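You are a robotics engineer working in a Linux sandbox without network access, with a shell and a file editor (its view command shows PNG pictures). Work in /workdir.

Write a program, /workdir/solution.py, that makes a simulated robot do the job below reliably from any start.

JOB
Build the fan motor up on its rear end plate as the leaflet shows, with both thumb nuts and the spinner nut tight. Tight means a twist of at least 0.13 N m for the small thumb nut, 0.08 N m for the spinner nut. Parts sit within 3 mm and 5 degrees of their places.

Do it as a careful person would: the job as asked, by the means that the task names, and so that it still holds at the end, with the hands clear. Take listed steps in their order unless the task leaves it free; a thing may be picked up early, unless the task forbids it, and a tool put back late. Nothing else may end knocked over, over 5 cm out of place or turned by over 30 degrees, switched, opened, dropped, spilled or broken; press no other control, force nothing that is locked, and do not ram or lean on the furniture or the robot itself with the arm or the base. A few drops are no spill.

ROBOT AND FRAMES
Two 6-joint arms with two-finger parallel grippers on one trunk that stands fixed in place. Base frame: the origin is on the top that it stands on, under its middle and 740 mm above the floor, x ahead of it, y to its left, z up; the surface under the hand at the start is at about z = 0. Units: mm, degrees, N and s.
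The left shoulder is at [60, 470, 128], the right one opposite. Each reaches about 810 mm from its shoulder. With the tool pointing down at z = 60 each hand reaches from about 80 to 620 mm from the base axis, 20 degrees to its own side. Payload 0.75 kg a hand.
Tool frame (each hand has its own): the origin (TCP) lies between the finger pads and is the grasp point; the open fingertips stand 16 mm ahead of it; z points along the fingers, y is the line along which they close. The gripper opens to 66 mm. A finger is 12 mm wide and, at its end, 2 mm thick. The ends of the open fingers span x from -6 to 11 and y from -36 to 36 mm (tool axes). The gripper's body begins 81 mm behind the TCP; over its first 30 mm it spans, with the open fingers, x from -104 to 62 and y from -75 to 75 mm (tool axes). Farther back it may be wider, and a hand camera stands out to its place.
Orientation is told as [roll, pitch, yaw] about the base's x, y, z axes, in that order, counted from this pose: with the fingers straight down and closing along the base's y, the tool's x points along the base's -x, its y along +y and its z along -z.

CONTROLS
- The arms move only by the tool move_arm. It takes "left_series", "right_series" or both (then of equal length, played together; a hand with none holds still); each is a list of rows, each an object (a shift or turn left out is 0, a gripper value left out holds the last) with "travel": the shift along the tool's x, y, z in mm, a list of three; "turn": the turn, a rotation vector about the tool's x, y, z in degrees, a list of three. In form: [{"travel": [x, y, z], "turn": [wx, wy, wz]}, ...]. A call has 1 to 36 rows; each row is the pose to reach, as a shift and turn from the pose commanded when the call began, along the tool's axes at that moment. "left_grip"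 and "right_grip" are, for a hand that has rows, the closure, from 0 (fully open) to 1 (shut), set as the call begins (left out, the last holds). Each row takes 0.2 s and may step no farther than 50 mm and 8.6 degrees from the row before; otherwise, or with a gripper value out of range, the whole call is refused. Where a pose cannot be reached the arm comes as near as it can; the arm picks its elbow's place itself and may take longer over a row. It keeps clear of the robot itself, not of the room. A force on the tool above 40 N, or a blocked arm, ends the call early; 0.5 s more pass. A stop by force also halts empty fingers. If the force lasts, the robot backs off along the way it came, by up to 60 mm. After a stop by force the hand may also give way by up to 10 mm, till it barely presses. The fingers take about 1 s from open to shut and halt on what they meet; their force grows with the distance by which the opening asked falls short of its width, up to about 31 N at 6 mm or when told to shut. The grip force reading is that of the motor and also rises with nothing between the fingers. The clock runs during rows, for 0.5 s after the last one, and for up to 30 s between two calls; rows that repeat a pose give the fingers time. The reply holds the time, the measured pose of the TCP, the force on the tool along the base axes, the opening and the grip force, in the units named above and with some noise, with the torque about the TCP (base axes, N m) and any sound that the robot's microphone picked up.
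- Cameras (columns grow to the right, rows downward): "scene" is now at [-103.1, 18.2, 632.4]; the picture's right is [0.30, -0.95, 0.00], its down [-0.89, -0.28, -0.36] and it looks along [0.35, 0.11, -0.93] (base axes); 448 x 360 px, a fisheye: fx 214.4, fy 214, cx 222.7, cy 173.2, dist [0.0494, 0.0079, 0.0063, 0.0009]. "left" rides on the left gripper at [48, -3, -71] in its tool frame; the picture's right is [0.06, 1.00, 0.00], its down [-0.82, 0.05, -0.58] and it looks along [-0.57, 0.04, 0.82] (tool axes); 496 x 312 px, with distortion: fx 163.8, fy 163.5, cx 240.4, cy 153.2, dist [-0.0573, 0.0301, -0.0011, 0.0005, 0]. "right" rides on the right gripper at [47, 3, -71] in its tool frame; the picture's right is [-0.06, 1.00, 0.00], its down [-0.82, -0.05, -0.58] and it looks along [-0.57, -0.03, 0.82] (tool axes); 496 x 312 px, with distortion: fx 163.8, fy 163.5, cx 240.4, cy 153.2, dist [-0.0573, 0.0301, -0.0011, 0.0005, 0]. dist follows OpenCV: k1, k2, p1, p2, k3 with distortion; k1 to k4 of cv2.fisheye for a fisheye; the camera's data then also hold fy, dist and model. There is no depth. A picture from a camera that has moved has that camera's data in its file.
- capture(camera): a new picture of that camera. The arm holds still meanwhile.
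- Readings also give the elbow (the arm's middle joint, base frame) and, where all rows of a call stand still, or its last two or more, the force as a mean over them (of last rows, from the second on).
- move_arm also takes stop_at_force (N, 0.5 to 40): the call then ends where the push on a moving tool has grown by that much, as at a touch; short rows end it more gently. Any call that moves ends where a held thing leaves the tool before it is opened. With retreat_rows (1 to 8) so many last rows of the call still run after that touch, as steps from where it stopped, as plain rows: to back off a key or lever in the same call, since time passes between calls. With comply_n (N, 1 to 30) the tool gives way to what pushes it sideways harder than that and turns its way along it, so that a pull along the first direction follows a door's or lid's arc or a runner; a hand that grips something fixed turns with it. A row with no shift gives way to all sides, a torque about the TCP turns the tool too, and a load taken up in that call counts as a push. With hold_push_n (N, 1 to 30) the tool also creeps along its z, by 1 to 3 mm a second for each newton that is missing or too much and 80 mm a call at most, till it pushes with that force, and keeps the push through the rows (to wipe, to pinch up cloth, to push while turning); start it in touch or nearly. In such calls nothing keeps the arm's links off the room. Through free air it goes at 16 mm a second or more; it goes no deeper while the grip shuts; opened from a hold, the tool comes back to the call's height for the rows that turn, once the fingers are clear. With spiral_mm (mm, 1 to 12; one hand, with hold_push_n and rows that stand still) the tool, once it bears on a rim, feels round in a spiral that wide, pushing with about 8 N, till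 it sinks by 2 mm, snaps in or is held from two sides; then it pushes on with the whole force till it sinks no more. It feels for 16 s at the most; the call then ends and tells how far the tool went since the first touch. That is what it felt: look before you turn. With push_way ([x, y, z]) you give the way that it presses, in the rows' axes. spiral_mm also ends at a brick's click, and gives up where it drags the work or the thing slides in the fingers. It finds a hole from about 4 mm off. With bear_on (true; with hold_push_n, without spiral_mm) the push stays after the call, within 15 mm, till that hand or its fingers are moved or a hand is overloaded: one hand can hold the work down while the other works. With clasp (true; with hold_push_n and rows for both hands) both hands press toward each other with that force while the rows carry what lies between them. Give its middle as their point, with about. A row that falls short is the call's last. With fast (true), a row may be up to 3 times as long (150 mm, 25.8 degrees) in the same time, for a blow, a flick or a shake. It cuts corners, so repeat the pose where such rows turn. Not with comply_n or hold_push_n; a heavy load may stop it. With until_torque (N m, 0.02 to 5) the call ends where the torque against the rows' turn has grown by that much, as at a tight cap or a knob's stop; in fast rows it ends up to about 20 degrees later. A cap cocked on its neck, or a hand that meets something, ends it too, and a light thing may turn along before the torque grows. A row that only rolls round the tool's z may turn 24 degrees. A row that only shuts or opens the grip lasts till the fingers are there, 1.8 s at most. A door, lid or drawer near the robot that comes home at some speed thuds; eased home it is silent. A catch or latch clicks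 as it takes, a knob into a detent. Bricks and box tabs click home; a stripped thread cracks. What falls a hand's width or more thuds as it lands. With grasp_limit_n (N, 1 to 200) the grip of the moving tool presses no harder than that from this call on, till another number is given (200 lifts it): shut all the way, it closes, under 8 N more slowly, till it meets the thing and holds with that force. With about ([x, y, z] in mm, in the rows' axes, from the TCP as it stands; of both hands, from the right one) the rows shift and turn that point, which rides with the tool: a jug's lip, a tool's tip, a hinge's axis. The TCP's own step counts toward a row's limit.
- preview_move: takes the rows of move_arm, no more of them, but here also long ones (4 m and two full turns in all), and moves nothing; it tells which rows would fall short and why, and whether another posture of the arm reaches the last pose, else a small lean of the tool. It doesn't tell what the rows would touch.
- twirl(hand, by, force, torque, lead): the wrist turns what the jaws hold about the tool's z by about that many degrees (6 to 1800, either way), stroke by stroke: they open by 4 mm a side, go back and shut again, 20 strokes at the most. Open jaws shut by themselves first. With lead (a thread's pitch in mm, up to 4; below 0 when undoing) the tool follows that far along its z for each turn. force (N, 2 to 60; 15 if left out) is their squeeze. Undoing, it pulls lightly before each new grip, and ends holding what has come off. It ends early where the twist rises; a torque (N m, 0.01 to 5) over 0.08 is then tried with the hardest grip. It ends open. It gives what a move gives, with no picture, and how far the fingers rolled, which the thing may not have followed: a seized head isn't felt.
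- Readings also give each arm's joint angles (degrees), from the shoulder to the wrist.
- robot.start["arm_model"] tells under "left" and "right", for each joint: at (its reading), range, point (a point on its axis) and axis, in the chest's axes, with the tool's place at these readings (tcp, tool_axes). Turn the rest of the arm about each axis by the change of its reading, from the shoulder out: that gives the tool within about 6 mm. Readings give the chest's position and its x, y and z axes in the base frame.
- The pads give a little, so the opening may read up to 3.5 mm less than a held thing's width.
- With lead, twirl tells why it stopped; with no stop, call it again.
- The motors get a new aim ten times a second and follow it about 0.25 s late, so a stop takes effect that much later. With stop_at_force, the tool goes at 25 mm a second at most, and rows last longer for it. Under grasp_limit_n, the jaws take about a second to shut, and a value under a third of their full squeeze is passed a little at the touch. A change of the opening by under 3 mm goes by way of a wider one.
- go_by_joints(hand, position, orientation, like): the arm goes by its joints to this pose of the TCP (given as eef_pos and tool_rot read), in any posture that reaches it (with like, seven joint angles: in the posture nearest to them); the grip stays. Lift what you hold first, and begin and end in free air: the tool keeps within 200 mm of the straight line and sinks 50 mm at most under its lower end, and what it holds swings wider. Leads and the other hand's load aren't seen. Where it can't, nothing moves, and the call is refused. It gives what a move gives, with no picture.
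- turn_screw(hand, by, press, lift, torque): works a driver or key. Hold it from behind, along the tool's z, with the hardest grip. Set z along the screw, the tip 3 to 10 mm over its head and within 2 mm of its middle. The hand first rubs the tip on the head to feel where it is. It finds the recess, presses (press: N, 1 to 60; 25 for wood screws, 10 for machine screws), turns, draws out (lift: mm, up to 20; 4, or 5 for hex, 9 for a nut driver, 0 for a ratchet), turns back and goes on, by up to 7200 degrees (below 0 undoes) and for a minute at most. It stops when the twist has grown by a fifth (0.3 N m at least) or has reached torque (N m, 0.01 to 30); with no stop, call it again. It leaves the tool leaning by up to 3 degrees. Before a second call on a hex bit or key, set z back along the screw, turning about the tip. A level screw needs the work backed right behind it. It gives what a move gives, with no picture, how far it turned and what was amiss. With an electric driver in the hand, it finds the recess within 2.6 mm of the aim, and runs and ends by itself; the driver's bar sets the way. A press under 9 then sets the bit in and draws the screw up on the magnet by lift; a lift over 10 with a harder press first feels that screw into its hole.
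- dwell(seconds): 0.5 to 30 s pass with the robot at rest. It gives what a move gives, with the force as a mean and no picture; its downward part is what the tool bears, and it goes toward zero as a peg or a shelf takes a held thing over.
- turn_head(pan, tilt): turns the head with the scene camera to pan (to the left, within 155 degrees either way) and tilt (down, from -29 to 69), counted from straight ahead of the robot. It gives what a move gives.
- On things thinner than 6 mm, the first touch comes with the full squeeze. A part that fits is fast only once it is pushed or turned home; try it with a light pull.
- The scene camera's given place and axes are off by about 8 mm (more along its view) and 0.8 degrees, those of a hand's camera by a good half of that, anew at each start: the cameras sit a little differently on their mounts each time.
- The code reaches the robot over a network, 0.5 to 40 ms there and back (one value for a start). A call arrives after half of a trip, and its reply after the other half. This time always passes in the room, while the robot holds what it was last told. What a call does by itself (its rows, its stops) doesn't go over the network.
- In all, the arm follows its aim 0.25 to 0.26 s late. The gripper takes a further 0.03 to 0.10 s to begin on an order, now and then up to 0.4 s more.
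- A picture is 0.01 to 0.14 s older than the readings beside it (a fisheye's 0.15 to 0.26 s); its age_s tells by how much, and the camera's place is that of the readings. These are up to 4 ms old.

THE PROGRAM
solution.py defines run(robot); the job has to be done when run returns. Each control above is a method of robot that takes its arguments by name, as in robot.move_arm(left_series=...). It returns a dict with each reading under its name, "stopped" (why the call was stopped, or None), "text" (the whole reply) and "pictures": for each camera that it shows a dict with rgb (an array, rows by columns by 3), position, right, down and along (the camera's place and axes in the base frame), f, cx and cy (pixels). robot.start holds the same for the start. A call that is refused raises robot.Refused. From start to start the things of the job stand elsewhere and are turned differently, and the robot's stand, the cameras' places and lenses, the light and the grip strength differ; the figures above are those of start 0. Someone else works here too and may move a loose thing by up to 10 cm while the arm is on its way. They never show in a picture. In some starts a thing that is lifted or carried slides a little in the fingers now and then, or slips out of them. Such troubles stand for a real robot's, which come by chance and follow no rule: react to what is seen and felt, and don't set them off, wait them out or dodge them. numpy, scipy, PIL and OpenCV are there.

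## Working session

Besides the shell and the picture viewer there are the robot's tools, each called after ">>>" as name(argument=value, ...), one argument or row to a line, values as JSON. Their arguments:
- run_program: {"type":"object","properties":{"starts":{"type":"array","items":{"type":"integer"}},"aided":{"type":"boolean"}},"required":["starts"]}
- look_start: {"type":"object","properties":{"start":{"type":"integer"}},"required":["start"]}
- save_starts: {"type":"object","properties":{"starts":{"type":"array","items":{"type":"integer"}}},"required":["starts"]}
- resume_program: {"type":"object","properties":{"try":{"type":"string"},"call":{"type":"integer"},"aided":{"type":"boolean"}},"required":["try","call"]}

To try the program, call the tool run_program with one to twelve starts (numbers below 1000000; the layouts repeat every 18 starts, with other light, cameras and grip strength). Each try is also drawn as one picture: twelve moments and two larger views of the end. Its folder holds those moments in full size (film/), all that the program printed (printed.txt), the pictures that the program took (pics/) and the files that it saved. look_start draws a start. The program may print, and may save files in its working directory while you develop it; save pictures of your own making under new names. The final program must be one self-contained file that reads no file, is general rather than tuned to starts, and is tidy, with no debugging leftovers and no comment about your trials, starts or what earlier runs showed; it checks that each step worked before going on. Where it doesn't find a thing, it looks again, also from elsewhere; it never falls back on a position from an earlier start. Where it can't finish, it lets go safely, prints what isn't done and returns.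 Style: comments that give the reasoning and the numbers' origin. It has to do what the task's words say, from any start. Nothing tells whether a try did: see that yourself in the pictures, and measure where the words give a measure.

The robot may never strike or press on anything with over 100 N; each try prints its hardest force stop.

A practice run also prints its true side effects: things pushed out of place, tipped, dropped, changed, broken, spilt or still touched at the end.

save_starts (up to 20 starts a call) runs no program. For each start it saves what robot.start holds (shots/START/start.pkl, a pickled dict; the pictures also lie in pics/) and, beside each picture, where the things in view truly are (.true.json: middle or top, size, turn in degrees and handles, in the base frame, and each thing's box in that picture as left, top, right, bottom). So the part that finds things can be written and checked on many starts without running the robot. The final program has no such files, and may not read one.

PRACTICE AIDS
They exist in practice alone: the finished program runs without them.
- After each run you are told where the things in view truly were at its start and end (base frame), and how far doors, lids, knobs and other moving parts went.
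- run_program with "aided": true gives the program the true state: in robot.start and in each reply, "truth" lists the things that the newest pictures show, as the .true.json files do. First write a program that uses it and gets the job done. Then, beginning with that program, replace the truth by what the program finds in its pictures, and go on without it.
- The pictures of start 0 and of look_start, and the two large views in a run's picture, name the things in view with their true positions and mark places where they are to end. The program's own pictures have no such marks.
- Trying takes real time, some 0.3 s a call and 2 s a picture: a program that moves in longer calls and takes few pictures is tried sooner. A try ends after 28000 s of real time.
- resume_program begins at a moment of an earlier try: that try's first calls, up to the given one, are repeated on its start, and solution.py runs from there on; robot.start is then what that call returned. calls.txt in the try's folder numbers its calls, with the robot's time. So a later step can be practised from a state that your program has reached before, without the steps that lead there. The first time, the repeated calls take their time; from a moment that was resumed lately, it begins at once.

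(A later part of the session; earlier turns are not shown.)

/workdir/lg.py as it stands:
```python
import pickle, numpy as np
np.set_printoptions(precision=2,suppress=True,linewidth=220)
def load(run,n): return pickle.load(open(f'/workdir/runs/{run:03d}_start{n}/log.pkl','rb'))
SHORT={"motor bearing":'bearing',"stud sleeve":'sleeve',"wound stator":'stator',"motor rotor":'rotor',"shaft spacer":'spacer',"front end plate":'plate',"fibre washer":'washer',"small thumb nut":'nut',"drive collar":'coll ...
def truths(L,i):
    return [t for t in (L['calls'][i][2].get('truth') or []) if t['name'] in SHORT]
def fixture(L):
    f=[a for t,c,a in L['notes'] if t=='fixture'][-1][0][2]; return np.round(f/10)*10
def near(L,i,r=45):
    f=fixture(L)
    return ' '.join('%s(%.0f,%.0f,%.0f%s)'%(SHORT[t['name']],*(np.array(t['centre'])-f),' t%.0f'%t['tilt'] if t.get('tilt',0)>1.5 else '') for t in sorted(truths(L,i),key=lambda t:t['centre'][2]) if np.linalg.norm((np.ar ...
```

```bash
cd /workdir; cat src/l_job.py; cat src/n_run.py
```

```text
# ------------------------------------------------------------------ handling

# The left hand's round over the table (x, y, z of the tips, yaw, pitch, roll); the right hand's is its mirror
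# image. The tilts and turns let the pictures tell the errors of the single joints apart.
ROUND = [(260, 440, 200, 0, 0, 0), (380, 420, 190, 0, 8, 0), (380, 280, 175, 0, 0, 10), (380, 140, 190, 0, 5, -10),
         (360, 20, 175, 0, 0, 0), (270, 20, 190, 0, 10, 0), (270, 160, 175, 0, 15, 0), (270, 300, 190, 0, -12, 0),
         (150, 250, 175, 0, 10, 0), (150, 130, 190, 0, 0, 12), (160, 20, 175, 0, 8, 0),
         (170, 60, 175, -60, 0, 0), (290, 30, 175, -90, 0, 0), (330, 150, 180, -100, 10, 0), (340, 290, 190, -90, 0, -12),
         (300, 410, 175, -120, 0, 0), (200, 240, 175, -170, 0, 0),
         (180, 130, 180, 80, 0, 0), (310, 70, 175, 70, 0, 0), (330, 230, 180, 90, 10, 0), (300, 370, 175, 90, 0, 12)]
LOOKOUTS = [(side, (x, sign * y, z), about_z(sign * yaw) @ tool_axes(0, pitch, sign * roll))
            for side, sign in SIGN.items() for x, y, z, yaw, pitch, roll in ROUND if side == "left" or y < 400]

OFF_AXIS = np.array([2.5, 0, 0])    # from a nut to the fingertips' middle, so that it lies near the wrist's axis


class Handling:
    """Finds the parts, picks them up and sets them down."""

    def __init__(self, robot):
        self.arms = {side: Arm(robot, side) for side in SIGN}
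        self.left, self.right = self.arms.values()
        self.out = {self.left, self.right}      # the arms that are not parked
        self.bench = Bench()
        self.views = {}                         # the newest view from each lookout
        self.unsure = None                      # a place where the hands may have upset something

    # Ways

    def travel(self, arm, tip, axes, **options):
        """Goes up, across and down, with the other arm out of the way."""
        if arm not in self.out:
            for other in list(self.out):
                self.park(other)
            self.out.add(arm)
        height = self.bench.carry_height(arm)
        start, end = np.r_[arm.tip[:2], max(height, arm.tip[2])], np.r_[tip[:2], max(height, tip[2])]
        points = [arm.tip + 25 * UP, start, start] if arm.tip[2] < height - 25 else [start]
        poses = [(point, arm.axes) for point in points]
        if np.linalg.norm(turn_between(arm.axes, axes)) > 35 or np.linalg.norm(end - start) > 170:
            poses += [(mid_table(start), arm.axes), (mid_table(end), axes)]
        poses += [(end, axes)] + [(np.array(tip, float), axes)] * bool(tip[2] < height)
        arm.go(*[(point, arm.leaned(point, turned)) for point, turned in poses], rest=2, **options)

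    def park(self, arm):
        self.travel(arm, np.array([250.0, 420 * SIGN[arm.side], 230]), tool_axes(0))
        self.out.discard(arm)

    # Looking

    def look_from(self, numbers):
        for number in sorted(numbers):
            side, tip, axes = LOOKOUTS[number]
            # A picture serves wherever the hand has got to.
            with suppress(Trouble):
                self.travel(self.arms[side], np.array(tip, float), axes, opening=FULL_OPENING, step=42)
            self.views[number] = self.arms[side].look()
            note("survey", number, quiet=True)  #dev
        return [self.views[number] for number in numbers]

    def first_survey(self):
        """Calibrates the arms on a round of pictures, and finds the rear end plate and the parts in them."""
        bench = self.bench
        for arm in self.arms.values():
            arm.draw_in()
        self.park(self.right)
        for _ in range(2):
            views = self.look_from(range(len(LOOKOUTS)))
            calibration = Calibration(views, {side: arm.errors for side, arm in self.arms.items()})
            found = find(Patch(views, *TABLE), [FIXTURE] + bench.wanted, {}, [], [])
            if any(thing.kind is FIXTURE and merit > 0.4 for thing, merit in found.items()):
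                break
        else:
            raise Trouble("the rear end plate is not to be seen")
        calibration.add_landmarks([thing for thing, merit in found.items() if merit > 0.45 and thing.kind is not PLATE])
        for arm in self.arms.values():
            arm.read(arm.reply)
        for thing, merit in found.items():
            lean = 2 * (thing.kind is PLATE)
            thing = fit(thing, nearest_views(views, thing, 8), [5, 5, 4, lean, lean, 2], reaches=(4, 3, 2, 1.5, 1, 1))[0]
            if thing.kind is FIXTURE:
                bench.built.append(thing)
            else:
                bench.loose[levelled(thing)] = merit
        bench.note_tall(calibration.points)
        bench.note_clutter(Patch(views, *TABLE))
        note("errors", {side: arm.errors.values for side, arm in self.arms.items()}, quiet=True)  #dev
        note("found", bench.loose)  #dev
        # Close views from three sides give the plate's pose in the posture that the arm will work in.
        views, above = [], bench.built[0].at(z=115)
        self.travel(self.left, above, tool_axes(45))
        for yaw in (45, WORK_YAW, -135):
            self.left.go((above, tool_axes(yaw)), rest=2)
            views.append(self.left.look())
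        note("fixture", bench.built[0])  #dev
        bench.built[0], share = fit(bench.built[0], views, [2, 2, 1, 0, 0, 1], list(bench.loose))
        note("fixture", bench.built[0], share)  #dev
        if share < 0.3:
            raise Trouble("the rear end plate could not be measured")

    def survey(self, place=None):
        """Looks again for the loose parts round a place, or all over the table."""
        bench, numbers, corners = self.bench, list(self.views), TABLE
        if place is not None:
            spot = np.r_[place[:2], 10][None]
            numbers = sorted((number for number in numbers if self.views[number].shows(spot)[0]),
                             key=lambda number: np.linalg.norm(self.views[number].position - spot))[:9]
            # Things are moved by up to 100 mm.
            corners = place[:2] + np.array([[-130], [130]])
        patch = Patch(self.look_from(numbers), *corners)
        # What the new views would not show well stays as it is known.
        known = {thing: merit for thing, merit in bench.loose.items()
                 if (abs(thing.position[:2] - corners.mean(0)) > np.ptp(corners, axis=0) / 2 - 30).any()
                 or len(nearest_views(patch.views, thing, 3)) < 3}
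        found = find(patch, bench.wanted, known, bench.built, bench.doubted)
        bench.loose = {levelled(thing): merit for thing, merit in found.items()}
        bench.note_clutter(patch)
        note("found", place, bench.loose)  #dev

    def seek(self, things):
        """Looks for parts that are not where they were seen: nearby, or anywhere if the sightings were faint."""
        merit = max([self.bench.loose.pop(thing) for thing in things])
        self.survey(things[0].position if merit > 0.45 else None)

    def watch(self, arm):
        """Takes a picture, and makes sure that the parts in it are still where they were."""
        view = arm.look()
        gone = self.bench.missing(view)
        note("watch", gone, quiet=not gone)  #dev
        if gone:
            self.bench.doubted += gone
            self.seek(gone)
            self.bench.faint += gone
            raise Trouble(f"a {gone[0].kind.name} was not where it had been")
        return view

    def part(self, kind):
        """A loose part of a kind: of those that were seen well the nearest to the motor, as it may get in the way."""
        for _ in range(2):
            parts = [thing for thing in self.bench.loose if thing.kind is kind]
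            if parts:
                return max(parts, key=lambda thing: (min(self.bench.loose[thing], 0.5),
                                                     -np.linalg.norm(thing.position - self.bench.built[0].position)))
            self.survey()
        raise Trouble(f"no {kind.name} is to be seen")

    # Picking up and setting down

    def best_grasp(self, thing, more=()):
        """The best way for either hand to take a part, even if more things were to stand about."""
        if thing.kind.square:
            yaws = thing.yaw() + np.arange(0, 360, 90)
        elif thing.kind is WASHER and thing.position[2] > 5:
            # It is too thin to be gripped above its rail, so the fingers go down on either side of that.
            yaws = across_rail(list(self.views.values()), thing) + np.array([90, -90])
        else:
            yaws = np.arange(0, 360, 15)
        obstacles = np.vstack([self.bench.obstacles(thing)] + [other.cloud() for other in more])
        grasps = list(self.bench.grasps(self.left, thing, yaws, [0], obstacles))
        if not any(grasp.merit > 5 for grasp in grasps):
            grasps += self.bench.grasps(self.left, thing, yaws, [-24, -12, 12, 24, 32], obstacles)
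            # The right hand helps if it can pass the part on, or else to bring it nearer.
            if (any(out_of_reach(spot) < 0 for spot in self.bench.spots(thing, "right")[:1])
                    or not any(grasp.room > 3 for grasp in grasps)):
                grasps += self.bench.grasps(self.right, thing, yaws, [-24, -12, 0, 12, 24], obstacles)
        return max(grasps, key=lambda grasp: grasp.merit + 3 * min(grasp.room - 1.5, 0), default=None)

    def pick(self, thing, grasp):
        if grasp is None or grasp.room < -3:
            raise Trouble(f"the fingers have no room at the {thing.kind.name}")
        arm, axes, kind = grasp.arm, grasp.axes, thing.kind
        note("pick", thing, arm.side, "yaw %.0f lean %.0f room %.1f merit %.1f open %.0f" % (np.degrees(np.arctan2(-axes[0, 1], axes[1, 1])), np.degrees(np.arccos(min(1, -axes[2, 2]))), grasp.room, grasp.merit, grasp.opening))  #dev
        self.travel(arm, np.r_[thing.position[:2], self.bench.carry_height(arm)], axes, opening=FULL_OPENING)
        self.watch(arm)
        above = thing.at(z=kind.height + 22)
        arm.go((above, arm.leaned(above, axes)), opening=min(FULL_OPENING, kind.width + 36), rest=2)
        view, others = self.watch(arm), self.bench.things(thing)
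        seen, score = search(thing, [view], 8, others=others)
        lean = 1.5 * (thing.tilt() > 1)
        seen, share = fit(seen, [view], [2, 2, 0.3, lean, lean, 3 * kind.square], others)
        note("seen", seen, seen.position - thing.position, score, share, colour_misfit(seen, [view]))  #dev
        if score < 0.38 or share < 0.35:
            self.bench.doubted.append(thing)
            self.seek([thing])
            raise Trouble(f"the {kind.name} did not show from near")
        self.bench.tried.append((thing, axes))
        self.unsure = thing.position
        axes = seen.axes @ thing.axes.T @ axes
        tip = seen.at(z=kind.grip) + axes @ OFF_AXIS * (kind in (NUT, SPINNER) and grasp.direct)
        # A plate that lies on other parts is gripped higher, so that they stay behind.
        tip[2] = max(tip[2] + (kind is PLATE and tip[2] > 4), 1.0 + 6 * abs(axes[2, 0]))
        above = tip + (kind.height - kind.grip + 4) * UP
        arm.go((above, arm.leaned(above, axes)), opening=grasp.opening)
        arm.settle(tip + min(kind.height - kind.grip + 3, 15) * UP, axes, 1.0)
        arm.go((tip + UP, axes), step=5)
        if kind is WASHER and seen.position[2] < 5:
            arm.sink(-4, 3)
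            arm.relax()
        elif abs(arm.tip - tip).max() > 0.8:
            arm.settle(tip, axes, 0.7, tries=3, rise=5)
        arm.rest(1, opening=0)
        note("shut", arm.tip - tip, arm.opening, arm.reply[arm.side + "_grip_force"])  #dev
        del self.bench.loose[thing]
        # The pads give, so the opening reads up to 3.5 mm less than the width.
        if not -3.5 < arm.opening - kind.width < 2:
            arm.rest(3, opening=grasp.opening)
            raise Trouble(f"the fingers did not close on the {kind.name} as they should")
        # Closing, the fingers centre it between them.
        arm.held = seen.within(arm.tip, arm.axes)
        arm.held.position[1] = 0
        arm.go((arm.tip + 22 * UP, arm.leaned(arm.tip + 22 * UP, axes)), step=7, rest=2)
        self.examine(arm)
        self.unsure = None

    def check_grip(self, arm):
        if arm.opening < 2:
            name, self.unsure, arm.held = arm.held.kind.name, arm.carried().position, None
            raise Trouble(f"the {name} has slipped out of the fingers")

    def examine(self, arm):
        """Measures how the part sits in the fingers, and returns the picture."""
        self.check_grip(arm)
        view, held, kind, fits = arm.look(), arm.carried(), arm.held.kind, []
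        for slide in [0, *np.arange(5, kind.height - kind.grip, 2.5)]:
            seen, share = fit(Thing(kind, held.position - slide * UP, held.axes), [view],
                              [0.6, 0.5, 0.75 if slide else 0.15, 0.5, 0.7, 2 * kind.square], frame=arm.axes)
            # From the camera's side a slide down looks much like a shift across, which is the less likely.
            across = (seen.position - held.position) @ arm.axes[:, 0]
            fits.append((share - 0.04 * across**2 - 0.1 * (slide > 0), seen))
            note("slide", slide, share, (seen.position - held.position) @ arm.axes, quiet=True)  #dev
        merit, seen = max(fits, key=lambda each: each[0])
        note("held", arm.held, seen.within(arm.tip, arm.axes).position - arm.held.position, merit, arm.opening)  #dev
        arm.held = seen.within(arm.tip, arm.axes)
        return view

    def lower(self, arm, height):
        """Lowers the held part's foot to a height, or till it bears on something. Returns the height that it got to."""
        # A washer is so thin that a harder push would turn it in the fingers.
        arm.sink(height + arm.tip[2] - arm.carried().position[2], 3 if arm.held.kind is WASHER else 4.5)
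        self.check_grip(arm)
        return arm.carried().position[2]

    def set_down(self, arm):
        """Stands the held part on a free spot, from where the left hand can take it well."""
        bench, held = self.bench, arm.held
        kind, obstacles, best = held.kind, bench.obstacles(), (-np.inf, None, None)
        for spot in bench.spots(Thing(kind, arm.carried().position), arm.side)[:150]:
            for yaw in range(0, 360, 30):
                thing = Thing(kind, (*spot, min(kind.feet)), about_z(yaw))
                axes = thing.axes @ held.axes.T
                room = bench.room_at(arm, thing, axes, min(FULL_OPENING, kind.width + 12), obstacles)
                if room is not None:
                    best = max(best, (min(room, 12) - abs(arm.joints(thing.position, axes)[5]) / 120, thing, axes),
                               key=lambda option: option[0])
            if best[0] > 8:
                break
        room, thing, axes = best
        if room < 0:
            raise Trouble(f"there is no free spot for the {kind.name}")
        note("set down", thing, room)  #dev
        self.travel(arm, *arm.pose_for(thing.at(z=18), axes))
        self.examine(arm)
        axes = thing.axes @ arm.held.axes.T
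        for _ in range(3):
            arm.settle(*arm.pose_for(thing.at(z=5), axes), 1.5)
            self.lower(arm, thing.position[2] - 12)
            arm.relax()
            # The rotor stands on the end of its shaft, and topples if it leans by 5 degrees.
            if arm.carried().tilt() < 1.5:
                break
        down = arm.carried()
        note("down", down)  #dev
        self.release(arm)
        above = np.r_[arm.tip[:2], kind.height + 15]
        arm.go((above, arm.leaned(above, axes)), step=12)
        thing = Thing(kind, (*down.position[:2], thing.position[2]), about_z(down.yaw()))
        bench.loose[thing] = 1.0
        return thing

    def release(self, arm, gap=11):
        arm.rest(3, opening=min(FULL_OPENING, arm.held.kind.width + gap))
        arm.held = None

    def shift(self, thing):
        """Moves a part to a free spot."""
        grasp = self.best_grasp(thing)
        self.pick(thing, grasp)
        return self.set_down(grasp.arm)

    def recover(self):
        """After a trouble: puts down what is still held, and looks again where things may have moved.

        Tells whether it put something down."""
        holding = [arm for arm in self.arms.values() if arm.held is not None]
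        for arm in holding:
            self.check_grip(arm)
            self.set_down(arm)
        if self.unsure is not None:
            self.survey(self.unsure)
            self.unsure = None
        return bool(holding)


def run(robot):
    robot = Logged(robot)  #dev
    job = Assembly(robot)
    try:
        job.build()
    except (Trouble, robot.Refused) as trouble:
        print(f"Stopped, as {trouble}. Not done:", ", ".join(step.kind.name for step in STEPS if step not in job.done))
        note("GAVE UP", str(trouble))  #dev
    except Exception: note("CRASH", traceback.format_exc()); print(traceback.format_exc()[-600:])  #dev
    try:
        job.leave()
    except (Trouble, robot.Refused) as trouble:
        print(f"The hands could not be taken clear, as {trouble}.")
    finally: note("END", len(job.done)); robot.close()  #dev
```

```bash
cd /workdir; cat dev.py | head -80; cat exp/log.py; cat t9.py; ls runs/027_start2 | head; 
```

```text
import glob,pickle,json,sys,time
for _f in sorted(glob.glob('/workdir/src/*.py')): exec(compile(open(_f).read(),_f,'exec'))
from tools import truth,start,plot,sheet
np.set_printoptions(precision=2,suppress=True,linewidth=200)
def oldviews(files,errors):
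    V=[]
    for f in files:
        for l in pickle.load(open(f,'rb')):
            s=l.get('side','left')
            if l['pic'] and s!='scene':
                r=l['r']; o=r[s+'_tool_rot']; v=View(l['pic'],errors[s],inverse(s,np.array(r[s+'_eef_pos']),tool_axes(o[2],o[1],o[0])),r[s+'_grip_width']); v.tag=l['tag']; V.append(v)
    return V
def level(v,centre,z,half,res=0.25):
    g=np.arange(-half,half,res); P=np.stack(np.broadcast_arrays(centre[0]-g[:,None],centre[1]-g[None,:],z),-1)
    return sample(v.rgb,v.project(P),cv2.INTER_CUBIC)
def draw(v,pts,k=5,box=None,gamma=.75):
    uv=v.project(pts) if pts.shape[-1]==3 else pts
    if box is None:
        c=(uv.min(0)+uv.max(0))/2; h=max((uv.max(0)-uv.min(0)).max()/2+8,15); box=(c[0]-h,c[1]-h,2*h,2*h); k=k/(2*h) if k>20 else k
    M=np.array([[k,0,-box[0]*k],[0,k,-box[1]*k]],float)
    im=cv2.warpAffine((255*(v.rgb/255.)**gamma).astype(np.uint8),M,(int(round(box[2]*k)),int(round(box[3]*k))),flags=cv2.INTER_CUBIC)
    for p in (uv-box[:2])*k: cv2.circle(im,tuple(int(x) for x in np.round(p*8)),7,(0,255,0),-1,cv2.LINE_AA,3)
    return im
def newlog(path,errors=None):
    if errors is None:
        E=pickle.load(open('/workdir/exp/err1.pkl','rb')); errors={s:Errors(s,E[s]) for s in E}
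    out=[]
    for e in pickle.load(open(path,'rb')):
        if len(e)==5: v=View(e[1],errors[e[2]],e[3],e[4]); v.tag=e[0]; v.fit=None; out.append(v)
        elif e[0]=='fit': out[-1].fit=e[1]
    return out
def crop(v,p,h,size=400,pts=None):
    c=v.project(np.array([p],float))[0]; d=np.linalg.norm(v.position-p); r=h*164/d*1.15
    return cv2.resize(draw(v,np.zeros((0,2)) if pts is None else pts,size/(2*r),(c[0]-r,c[1]-r,2*r,2*r)),(size,size))
STARTS=[0,1,2,4,6,9,10,12,13,14,16,17]
COUNT={k:{BEARING:2,SLEEVE:4,WASHER:2,NUT:2}.get(k,1) for k in KINDS}
def survey(n):
    E,pts=pickle.load(open(f'/workdir/exp/cal{n}.pkl','rb')); err={s:Errors(s,E[s]) for s in E}
    return newlog(f'/workdir/runs/017_start{n}/log.pkl',err),err,pts
KIND={"motor bearing":BEARING,"stud sleeve":SLEEVE,"wound stator":STATOR,"motor rotor":ROTOR,"shaft spacer":SPACER,"front end plate":PLATE,"fibre washer":WASHER,"small thumb nut":NUT,"drive collar":COLLAR,"fan impeller":IMPELLER,"spinner nut":SPINNER}
EXTRA={0:[('spinner',197,-98)],4:[('sleeve',341,278)],6:[('nut',159,-141)],9:[('washer',458,283),('washer',421,282)],10:[('sleeve',288,350),('washer',381,343),('washer',347,333)],12:[('bearing',96,210),('bearing',74,162),('sleeve',512,305),('spacer',169,288)],13:[('sleeve',168,-87),('spacer',89,233),('nut',137,34)],17:[('washer',371,300),('nut',109,41)],1:[('spinner',113,-5)]}
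def parts(n): return [(KIND[t['name']],*t['centre'][:2]) for t in truth(n) if t['name'] in KIND]+[(globals()[k.upper()],x,y) for k,x,y in EXTRA.get(n,[])]
from lg import load,truths,near,SHORT
from PIL import Image
BY={k.name:k for k in KINDS}
def th(p): return Thing(BY[p[1]],p[2],p[3])
class Run:
    def __init__(s,run,n):
        s.L=load(run,n); s.dir=f'/workdir/runs/{run:03d}_start{n}'; s.notes=s.L['notes']; s.calls=s.L['calls']; s.n=n
        s.pics=dict(zip([i for i,c in enumerate(s.calls) if c[0]=='capture'],sorted([f for f in glob.glob(s.dir+'/pics/*.png') if '/000_' not in f],key=lambda f:int(f.split('/')[-1].split('_')[0]))))
        s.err={k:Errors(k,v) for k,v in [a for t,c,a in s.notes if t=='errors'][0][0]}
        s.fix=th([a for t,c,a in s.notes if t=='fixture'][-1][0]); s.true=np.array([min((260,310),key=lambda x:abs(x-s.fix.position[0])),round((s.fix.position[1]-30)/50)*50+30,30.])
    def q(s,i,side='left'):
        r=s.calls[i][2]
        while side+'_eef_pos' not in r: i-=1; r=s.calls[i][2]
        o=r[side+'_tool_rot']; return inverse(side,np.array(r[side+'_eef_pos']),tool_axes(o[2],o[1],o[0])),r[side+'_grip_width']
    def tip(s,i,side='left'):
        p,a=s.err[side].tool(s.q(i,side)[0]); return p+a@TIP,a
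    def view(s,i):
        side=s.calls[i][1]['camera']; f=s.pics[i][:-4]; p=json.load(open(f+'.json')); p['rgb']=np.array(Image.open(f+'.png').convert('RGB'))
        return View(p,s.err[side],*s.q(i,side))
    def steps(s):
        out=[]
        for t,c,a in s.notes:
            if t=='STEP': out.append([])
            if out: out[-1].append((t,c,a))
        return out
def label(im,text): cv2.putText(im,text,(4,16),0,.5,(255,255,0),1,cv2.LINE_AA); return im
import pickle, traceback, time
np.set_printoptions(precision=2, suppress=True, linewidth=400)
LOG = {"calls": [], "notes": []}
NOW = [0]
TEXT = open("log.txt", "w")


class Logged:
    """Counts the calls and keeps their readings."""
    def __init__(self, robot):
        self.robot, self.start, self.Refused = robot, robot.start, robot.Refused
        self.keep("start", {}, robot.start)

    def keep(self, name, args, reply):
        r = {k: v for k, v in reply.items() if k not in ("pictures", "text", "arm_model")}
        NOW[0] = reply.get("time", NOW[0])
        lines = [l for l in reply.get("text", "").split("\n") if not l.startswith(("left_", "right_", "chest", "head", "time", "left joints", "right joints", "stops so"))]
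        LOG["calls"].append((name, {k: v for k, v in args.items() if not k.endswith("series")}, r, lines))
        if name == "move_arm" and any(l.strip() for l in lines) and not reply.get("stopped"):
            note("said", " | ".join(lines)[:200], quiet=not any(w in reply["text"] for w in ("sound", "heard", "crack", "thud", "click")))

    def __getattr__(self, name):
        def call(**args):
            reply = getattr(self.robot, name)(**args)
            self.keep(name, args, reply)
            return reply
        return call

    def close(self):
        pickle.dump(LOG, open("log.pkl", "wb")); TEXT.flush()


def plain(x):
    if isinstance(x, Thing): return ("thing", x.kind.name, x.position.copy(), x.axes.copy())
    if isinstance(x, dict): return [(plain(k), plain(v)) for k, v in x.items()]
    if isinstance(x, (list, tuple)): return [plain(v) for v in x]
    return x.copy() if isinstance(x, np.ndarray) else x if isinstance(x, (str, int, float, bool, np.number, np.bool_, type(None))) else str(x)


def shown(x):
    if isinstance(x, Thing): return "%s(%.1f %.1f %.1f%s%s)" % (x.kind.name.split()[-1] if x.kind is not SPINNER else "spinner", *x.position, " y%.0f" % x.yaw() if x.kind.square or x.kind is FIXTURE else "", " t%.1f" % min(x.tilt(), 180 - x.tilt()) if 0.5 < x.tilt() < 179.5 else "")
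    if isinstance(x, dict): return " ".join(shown(k) + ":" + shown(v) for k, v in x.items())
    if isinstance(x, (list, tuple)): return "[" + " ".join(map(shown, x)) + "]"
    if isinstance(x, (float, np.floating)): return "%.2f" % x
    return str(x)


def note(tag, *args, quiet=False):
    call, now = len(LOG["calls"]) - 1, NOW[0]
    LOG["notes"].append((tag, call, plain(args)))
    print("%s%d %.0fs %s" % ("." * quiet, call, now, tag), *map(shown, args), file=TEXT, flush=True)
from lg import *
import sys
run=int(sys.argv[1])
for n in map(int,sys.argv[2:]):
    L=load(run,n); out=[]; T=lambda c:[x[2]['time'] for x in L['calls'][:c+1] if 'time' in x[2]][-1]; t0=0
    for tag,call,a in L['notes']:
        if tag in('STEP','END'):
            print(n,'%3.0fs'%(T(call)-t0),' '.join(out)); t0=T(call)
            if tag=='STEP': out=['%d %s'%(call,a[0].split()[-1] if 'spinner' not in a[0] else 'spinner')]
        elif tag=='over': out.append('o%.1f'%np.hypot(*a[0][:2])+('^%.0f'%a[0][2] if abs(a[0][2])>2 else ''))
        elif tag=='low': out.append('L%.1f'%a[0])
        elif tag=='tug': out.append('tug%.0f'%a[0])
        elif tag=='set down': out.append('SET')
        elif tag=='pick': out.append('P'+a[1][0])
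        elif tag=='inspect': out.append('[%.2f]'%a[3])
        elif tag=='TROUBLE': out.append('!'+a[0][:34].replace(' ','_'))
calls.txt
film
film.png
log.pkl
log.txt
pics
printed.txt
solution.py
```

```bash
cd /workdir; python t9.py 27 0 2 10 12 3 5 | grep -E "spinner|impeller|collar|!" | cut -c1-260; echo; for n in 2 12; do awk '/STEP spinner/{f=1} f' runs/027_start$n/log.txt | grep -v "^\.[0-9]* [0-9]*s \(slide\|survey\|watch\)" | head -40 | cut -c1-200; echo; done
```

```text
0  57s 625 collar Pl o0.4 L36.5 o0.5 L-1.6 [0.74]
0  34s 669 impeller Pl !there_is_no_free_spot_for_the_impe !there_is_no_free_spot_for_the_impe !there_is_no_free_spot_for_the_impe !there_is_no_free_spot_for_the_impe !there_is_no_free_spot_for_the_impe !there_is_no_free_spot_for_the_impe
2  95s 685 collar Pr SET Pl o0.5 L-0.5 [0.80]
2  84s 750 impeller Pl SET Pl o0.3 L1.3 [0.62]
2 185s 813 spinner Pl o0.4 L-0.2 tug9 o0.6 L-0.6 tug7 o0.7 L-0.6 tug8 o0.3 L-0.8 tug6 o0.5 L-0.8 tug7 o0.3 L-0.9 tug8 o0.7 L-1.1 tug10 o0.3 L-1.2 tug8 o0.3^-2 L-1.5 tug8 o0.2 L-1.5 tug9 o0.4 L-1.9 tug10 o0.1 L-1.7 tug9 !the_spinner_nut_would_not_go_into_ SET !
10 103s 472 sleeve Pl !stopped_in_row_11_(left_hand):_the !the_sleeve_has_slipped_out_of_the_ Pl o0.5 L-0.3 [0.63]
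10 102s 544 plate Pl !a_front_end_plate_was_not_where_it Pl o0.3 L25.2 o0.3 L-0.2 [0.77]
10  50s 613 collar Pl o0.5 L0.2 [0.77]
10  91s 650 impeller Pr SET Pl o0.6 L-0.9 [0.56]
10 696s 713 spinner Pl o1.3 L-0.3 tug6 o0.2 L-0.4 tug5 o0.6 L-0.7 tug7 o0.4 L-0.7 tug7 o0.7 L-0.8 tug6 o0.5 L-1.1 tug7 o0.9 L-1.3 tug7 o0.1 L-1.6 tug6 o0.6 L-1.8 tug6 o0.4 L-1.8 tug8 o0.3 L-1.8 tug8 o0.6 L-2.1 tug6 !the_spinner_nut_would_not_go_into_ SET !stop
12  46s 580 collar Pl o0.6 L1.3 [0.81]
12 126s 617 impeller Pl SET Pr SET Pl o1.4 L1.6 [0.69]
12 659s 700 spinner Pl o0.5 L0.4 tug6 o0.6 L0.2 tug5 o0.5 L-0.0 tug7 o0.7 L-0.1 tug6 o0.3 L-0.4 tug6 o0.6 L-0.6 tug7 o0.4 L-0.8 tug7 o0.2 L-0.8 tug5 o0.2 L-1.0 tug5 o0.4 L-1.0 tug4 o0.4 L-1.5 tug7 o0.4 L-1.7 tug6 !the_spinner_nut_would_not_go_into_ SET !stoppe
3  94s 156 sleeve Pl !a_sleeve_was_not_where_it_had_been Pl o0.6 L67.6 o0.4 L1.0 [0.52]
3 148s 471 plate Pl SET !stopped_in_row_8_(left_hand):_the_ !the_front_end_plate_has_slipped_ou Pl SET Pl o0.6 L25.5 o0.2 L0.5 [0.71]
3  52s 572 collar Pl o0.5 L-0.6 [0.79]
3  38s 612 impeller Pl o0.5 L0.4 [0.60]
3 192s 645 spinner Pl o0.4 L-0.4 tug4 o0.7 L-0.6 tug4 o0.6 L-0.7 tug4 o0.3 L-1.1 tug6 o0.4 L-1.3 tug6 o0.6 L-1.2 tug7 o0.4 L-1.5 tug7 o0.4 L-1.8 tug8 o0.5 L-2.0 tug5 o0.6 L-1.9 tug6 o0.6 L-2.2 tug5 o0.6 L-2.3 tug5 !the_spinner_nut_would_not_go_into_ SET !stopp
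5 127s 176 sleeve Pl SET Pl !a_sleeve_was_not_where_it_had_been Pl o0.5 L-0.1 [0.61]
5  59s 573 collar Pl o1.1 L-0.4 [0.77]
5 136s 619 impeller Pl SET Pr SET Pl o0.3 L-0.4 [0.51]
5 290s 703 spinner Pr SET Pl o1.5 L-0.3 tug6 o0.3 L-0.5 tug7 o0.1 L-0.3 tug6 o0.5 L-0.7 tug9 o0.5 L-0.8 tug6 o0.5 L-0.9 tug6 o1.3 L-1.2 tug6 o1.7^2 L-1.3 tug7 o1.1 L-1.7 tug7 o0.8 L-1.6 tug6 o0.8 L-1.9 tug5 o0.4 L-2.1 tug8 !the_spinner_nut_would_not_go_into_ S

813 1034s STEP spinner nut
813 1034s pick spinner(171.8 -10.2 0.0) left yaw -120 lean 0 room 18.8 merit 9.2 open 40
817 1040s seen spinner(171.4 -10.0 0.1) [-0.42  0.21  0.08] 0.73 0.83 0.67
822 1048s shut [-0.33 -0.68 -0.74] 23.00 24.60
824 1049s held spinner(-1.7 0.0 2.8) [-0.66 -0.04 -0.03] 0.67 23.00
827 1059s held spinner(-2.4 -0.0 2.7) [ 0.   -0.12  0.04] 0.71 23.00
827 1059s post [ 0.   -0.03 -0.  ] 0.00 [0.41 0.41 0.  ]
830 1065s over [ 0.29  0.2  -0.93] [0. 0.]
.831 1066s sink [-0.19 -0.73  0.79] 149.76 [2.80 -4.50 9.10]
.832 1067s sink [-0.04 -0.87  4.47] 149.73 [3.30 -5.10 10.00]
833 1067s low -0.18 [ 0.16 -1.07] 
836 1070s tug 8.80 [-2.90 5.70 -5.90]
838 1074s over [-0.53  0.35 -1.02] [0.  0.5]
.839 1075s sink [ 0.36 -0.88  0.59] 149.46 [4.50 -5.70 8.70]
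.840 1076s sink [ 0.04 -0.95  4.37] 149.33 [3.00 -4.80 10.60]
841 1076s low -0.59 [-0.31 -0.57] 
844 1078s tug 6.90 [-2.30 4.50 -5.80]
848 1086s over [-0.65  0.03 -0.01] [0.25 0.75]
.849 1087s sink [-0.2  -0.23  1.89] 151.77 [1.50 -0.10 1.10]
.850 1088s sink [ 0.   -0.84  2.19] 149.47 [1.50 -1.60 5.50]
.851 1088s sink [ 0.13 -1.33  4.38] 149.34 [3.30 -5.00 9.70]
852 1088s low -0.56 [-0.37 -1.1 ] 
855 1092s tug 8.00 [-2.70 4.40 -5.20]
857 1096s over [-0.25 -0.08  1.08] [0.25 1.  ]
.858 1097s sink [ 0.2 -0.2  0.6] 151.57 [1.00 -0.50 0.30]
.859 1097s sink [ 0.11 -1.51  2.08] 149.15 [3.30 -5.40 8.90]
.860 1098s sink [ 0.08 -1.41  4.24] 149.13 [2.40 -3.60 8.60]
861 1098s low -0.78 [ 0.25 -1.37] 
864 1101s tug 5.70 [-3.50 4.60 -4.70]
867 1106s held spinner(-2.4 -0.2 2.8 t0.6) [-0.07 -0.07  0.05] 0.70 23.00
867 1106s post [0. 0. 0.] 0.00 [0.41 0.41 0.  ]
868 1108s over [ 0.01 -0.53 -0.88] [0.25 1.  ]
.869 1108s sink [-0.2 -0.2  0.1] 149.16 [3.40 -4.60 6.90]
.870 1109s sink [-0.27 -0.71  4.19] 149.14 [2.90 -5.50 8.80]
871 1109s low -0.83 [-0.09 -0.37] 
874 1112s tug 6.60 [-1.70 1.90 -4.50]
877 1118s over [-0.08  0.31  1.02] [0.25 1.25]
.878 1119s sink [-0.1 -0.3  0.1] 151.06 [0.50 -0.70 -0.10]
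.879 1120s sink [ 0.06 -1.63  2.48] 149.05 [2.10 -3.20 7.30]
.880 1120s sink [ 0.16 -1.37  4.08] 149.03 [1.50 -0.90 8.20]

700 932s STEP spinner nut
700 932s pick spinner(230.1 239.2 0.0) left yaw -30 lean 0 room 26.2 merit 9.6 open 40
704 936s seen spinner(229.9 239.1 0.0) [-0.24 -0.11  0.05] 0.59 0.70 0.29
710 945s shut [-0.18  0.38 -0.23] 22.90 33.20
712 947s held spinner(-2.8 0.0 3.3) [0.09 0.2  0.04] 0.68 22.90
715 954s held spinner(-2.7 0.2 3.3 t0.5) [-0.04  0.02  0.02] 0.65 22.90
715 954s post [0. 0. 0.] 0.00 [0.04 0.03 0.  ]
716 956s over [ 0.01 -0.49  1.31] [0. 0.]
.717 957s sink [-0.22 -0.19  0.87] 152.39 [-0.20 -0.30 3.00]
.718 958s sink [-0.18 -0.86  2.85] 150.75 [2.20 -2.20 10.00]
.719 959s sink [-0.09 -0.96  4.43] 150.68 [1.40 -2.20 10.70]
720 959s low 0.45 [-0.27 -1.99] 
723 962s tug 5.85 [-0.90 1.30 -4.20]
728 972s over [-0.62  0.03 -0.87] [0.   0.25]
.729 973s sink [ 0.02 -0.77  1.15] 150.49 [0.10 -1.30 4.70]
.730 973s sink [ 0.12 -1.27  4.49] 150.48 [1.90 -2.20 8.20]
731 973s low 0.25 [-0.48 -1.39] 
734 976s tug 4.89 [0.30 0.00 -5.30]
737 983s over [-0.49 -0.18 -0.62] [0.  0.5]
.738 984s sink [-0.08  0.05  0.92] 150.52 [1.50 -1.00 3.00]
.739 984s sink [-0.03 -1.28  4.21] 150.23 [1.60 -2.60 8.80]
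740 984s low -0.00 [-0.54 -0.96] 
743 987s tug 6.67 [0.10 -0.20 -5.10]
745 992s over [-0.65  0.08  0.38] [0.25 0.75]
.746 992s sink [-0.18  0.25  0.62] 151.22 [1.20 -0.70 0.50]
.747 993s sink [ 0.02 -1.69  3.41] 150.13 [1.40 -3.10 8.70]
.748 994s sink [ 0.03 -1.17  4.53] 150.16 [-0.30 -0.90 8.30]
749 994s low -0.08 [-0.43 -1.1 ] 
752 997s tug 5.71 [0.00 0.50 -5.90]
755 1002s held spinner(-2.8 0.2 3.3 t0.9) [-0.19 -0.03  0.04] 0.67 22.60
755 1002s post [0. 0. 0.] 0.00 [0.04 0.03 0.  ]
757 1006s over [-0.12  0.31 -1.21] [0.25 0.75]
.758 1006s sink [-0.18 -0.07  0.75] 149.79 [1.40 -2.30 5.70]
.759 1007s sink [-0.16 -2.    4.57] 149.86 [1.20 -3.60 10.70]
760 1007s low -0.42 [-0.1  -1.01] 
763 1010s tug 6.17 [-1.40 1.70 -5.00]
766 1016s over [-0.15  0.57 -1.13] [0.25 1.  ]
.767 1017s sink [-0.06 -0.57  0.65] 149.78 [1.00 -1.20 5.00]
.768 1018s sink [ 0.1  -1.4   4.42] 149.69 [0.50 -1.60 9.90]
769 1018s low -0.60 [ 0.17 -0.16] 
```

```bash
cd /workdir; cat src/i_room.py; ls v | head -80
```

```text
# ---------------------------------------------------------------- clearances

def box(x, y, z):
    return np.array([(a, b, c) for a in x for b in y for c in z], float)


# The hand's outline, counted from the middle between the fingertips. A finger (y from its pad) is
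# measured from pictures; the body is as the robot's data give it.
FINGER = hull(np.array([(x, y, z) for xs, ys, z in [((-6, 6), (0, 2), 0.5), ((-18, 13), (3, 18), -35),
                                                    ((-28, 26), (5, 28), -58), ((-28, 26), (5, 28), -96)]
                        for x in xs for y in ys], float))
BODY_CORNERS = np.array([box((-30, 26), (-76, 76), (-150, -88)), box((-108, 0), (-30, 30), (-160, -94)),
                         box((20, 66), (-15, 15), (-105, -88)), box((41, 66), (-15, 15), (-105, -70)),
                         box((-40, 40), (-40, 40), (-260, -120))])
BODY = [hull(corners) for corners in BODY_CORNERS]


def clearance(tip, axes, opening, cloud):
    """How near the hand comes to a cloud of points (below 0: it would hit one)."""
    local = (cloud - tip) @ axes
    local = local[(abs(local[:, :2]) < 150).all(1) & (local[:, 2] < 40)]
    if not len(local):
        return 40.0
    mirrored = np.c_[local[:, 0], abs(local[:, 1]) - opening / 2, local[:, 2]]
    return min(40.0, *[(points @ normals.T - offsets).max(1).min()
                       for points, (normals, offsets) in [(mirrored, FINGER)] + [(local, body) for body in BODY]])


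def post(x, y, radius, top):
    return np.vstack([circle((x, y), radius, z, 10.0)[:, :3] for z in np.arange(top, 0, -15.0)])


# The robot's own mast and the feet of its arms.
OWN_PARTS = np.vstack([post(0, 0, 60, 12), post(0, 0, 45, 45), post(0, 0, 30, 450)]
                      + [post(60, y, 110, 20) for y in (-470, 470)]
                      + [post(60, y, 60, 170) for y in (-470, 470)])
a.png
all.png
all0.png
all1.png
b.png
leaf26.png
maps.png
r0.png
rotor_side.png
s1.png
```

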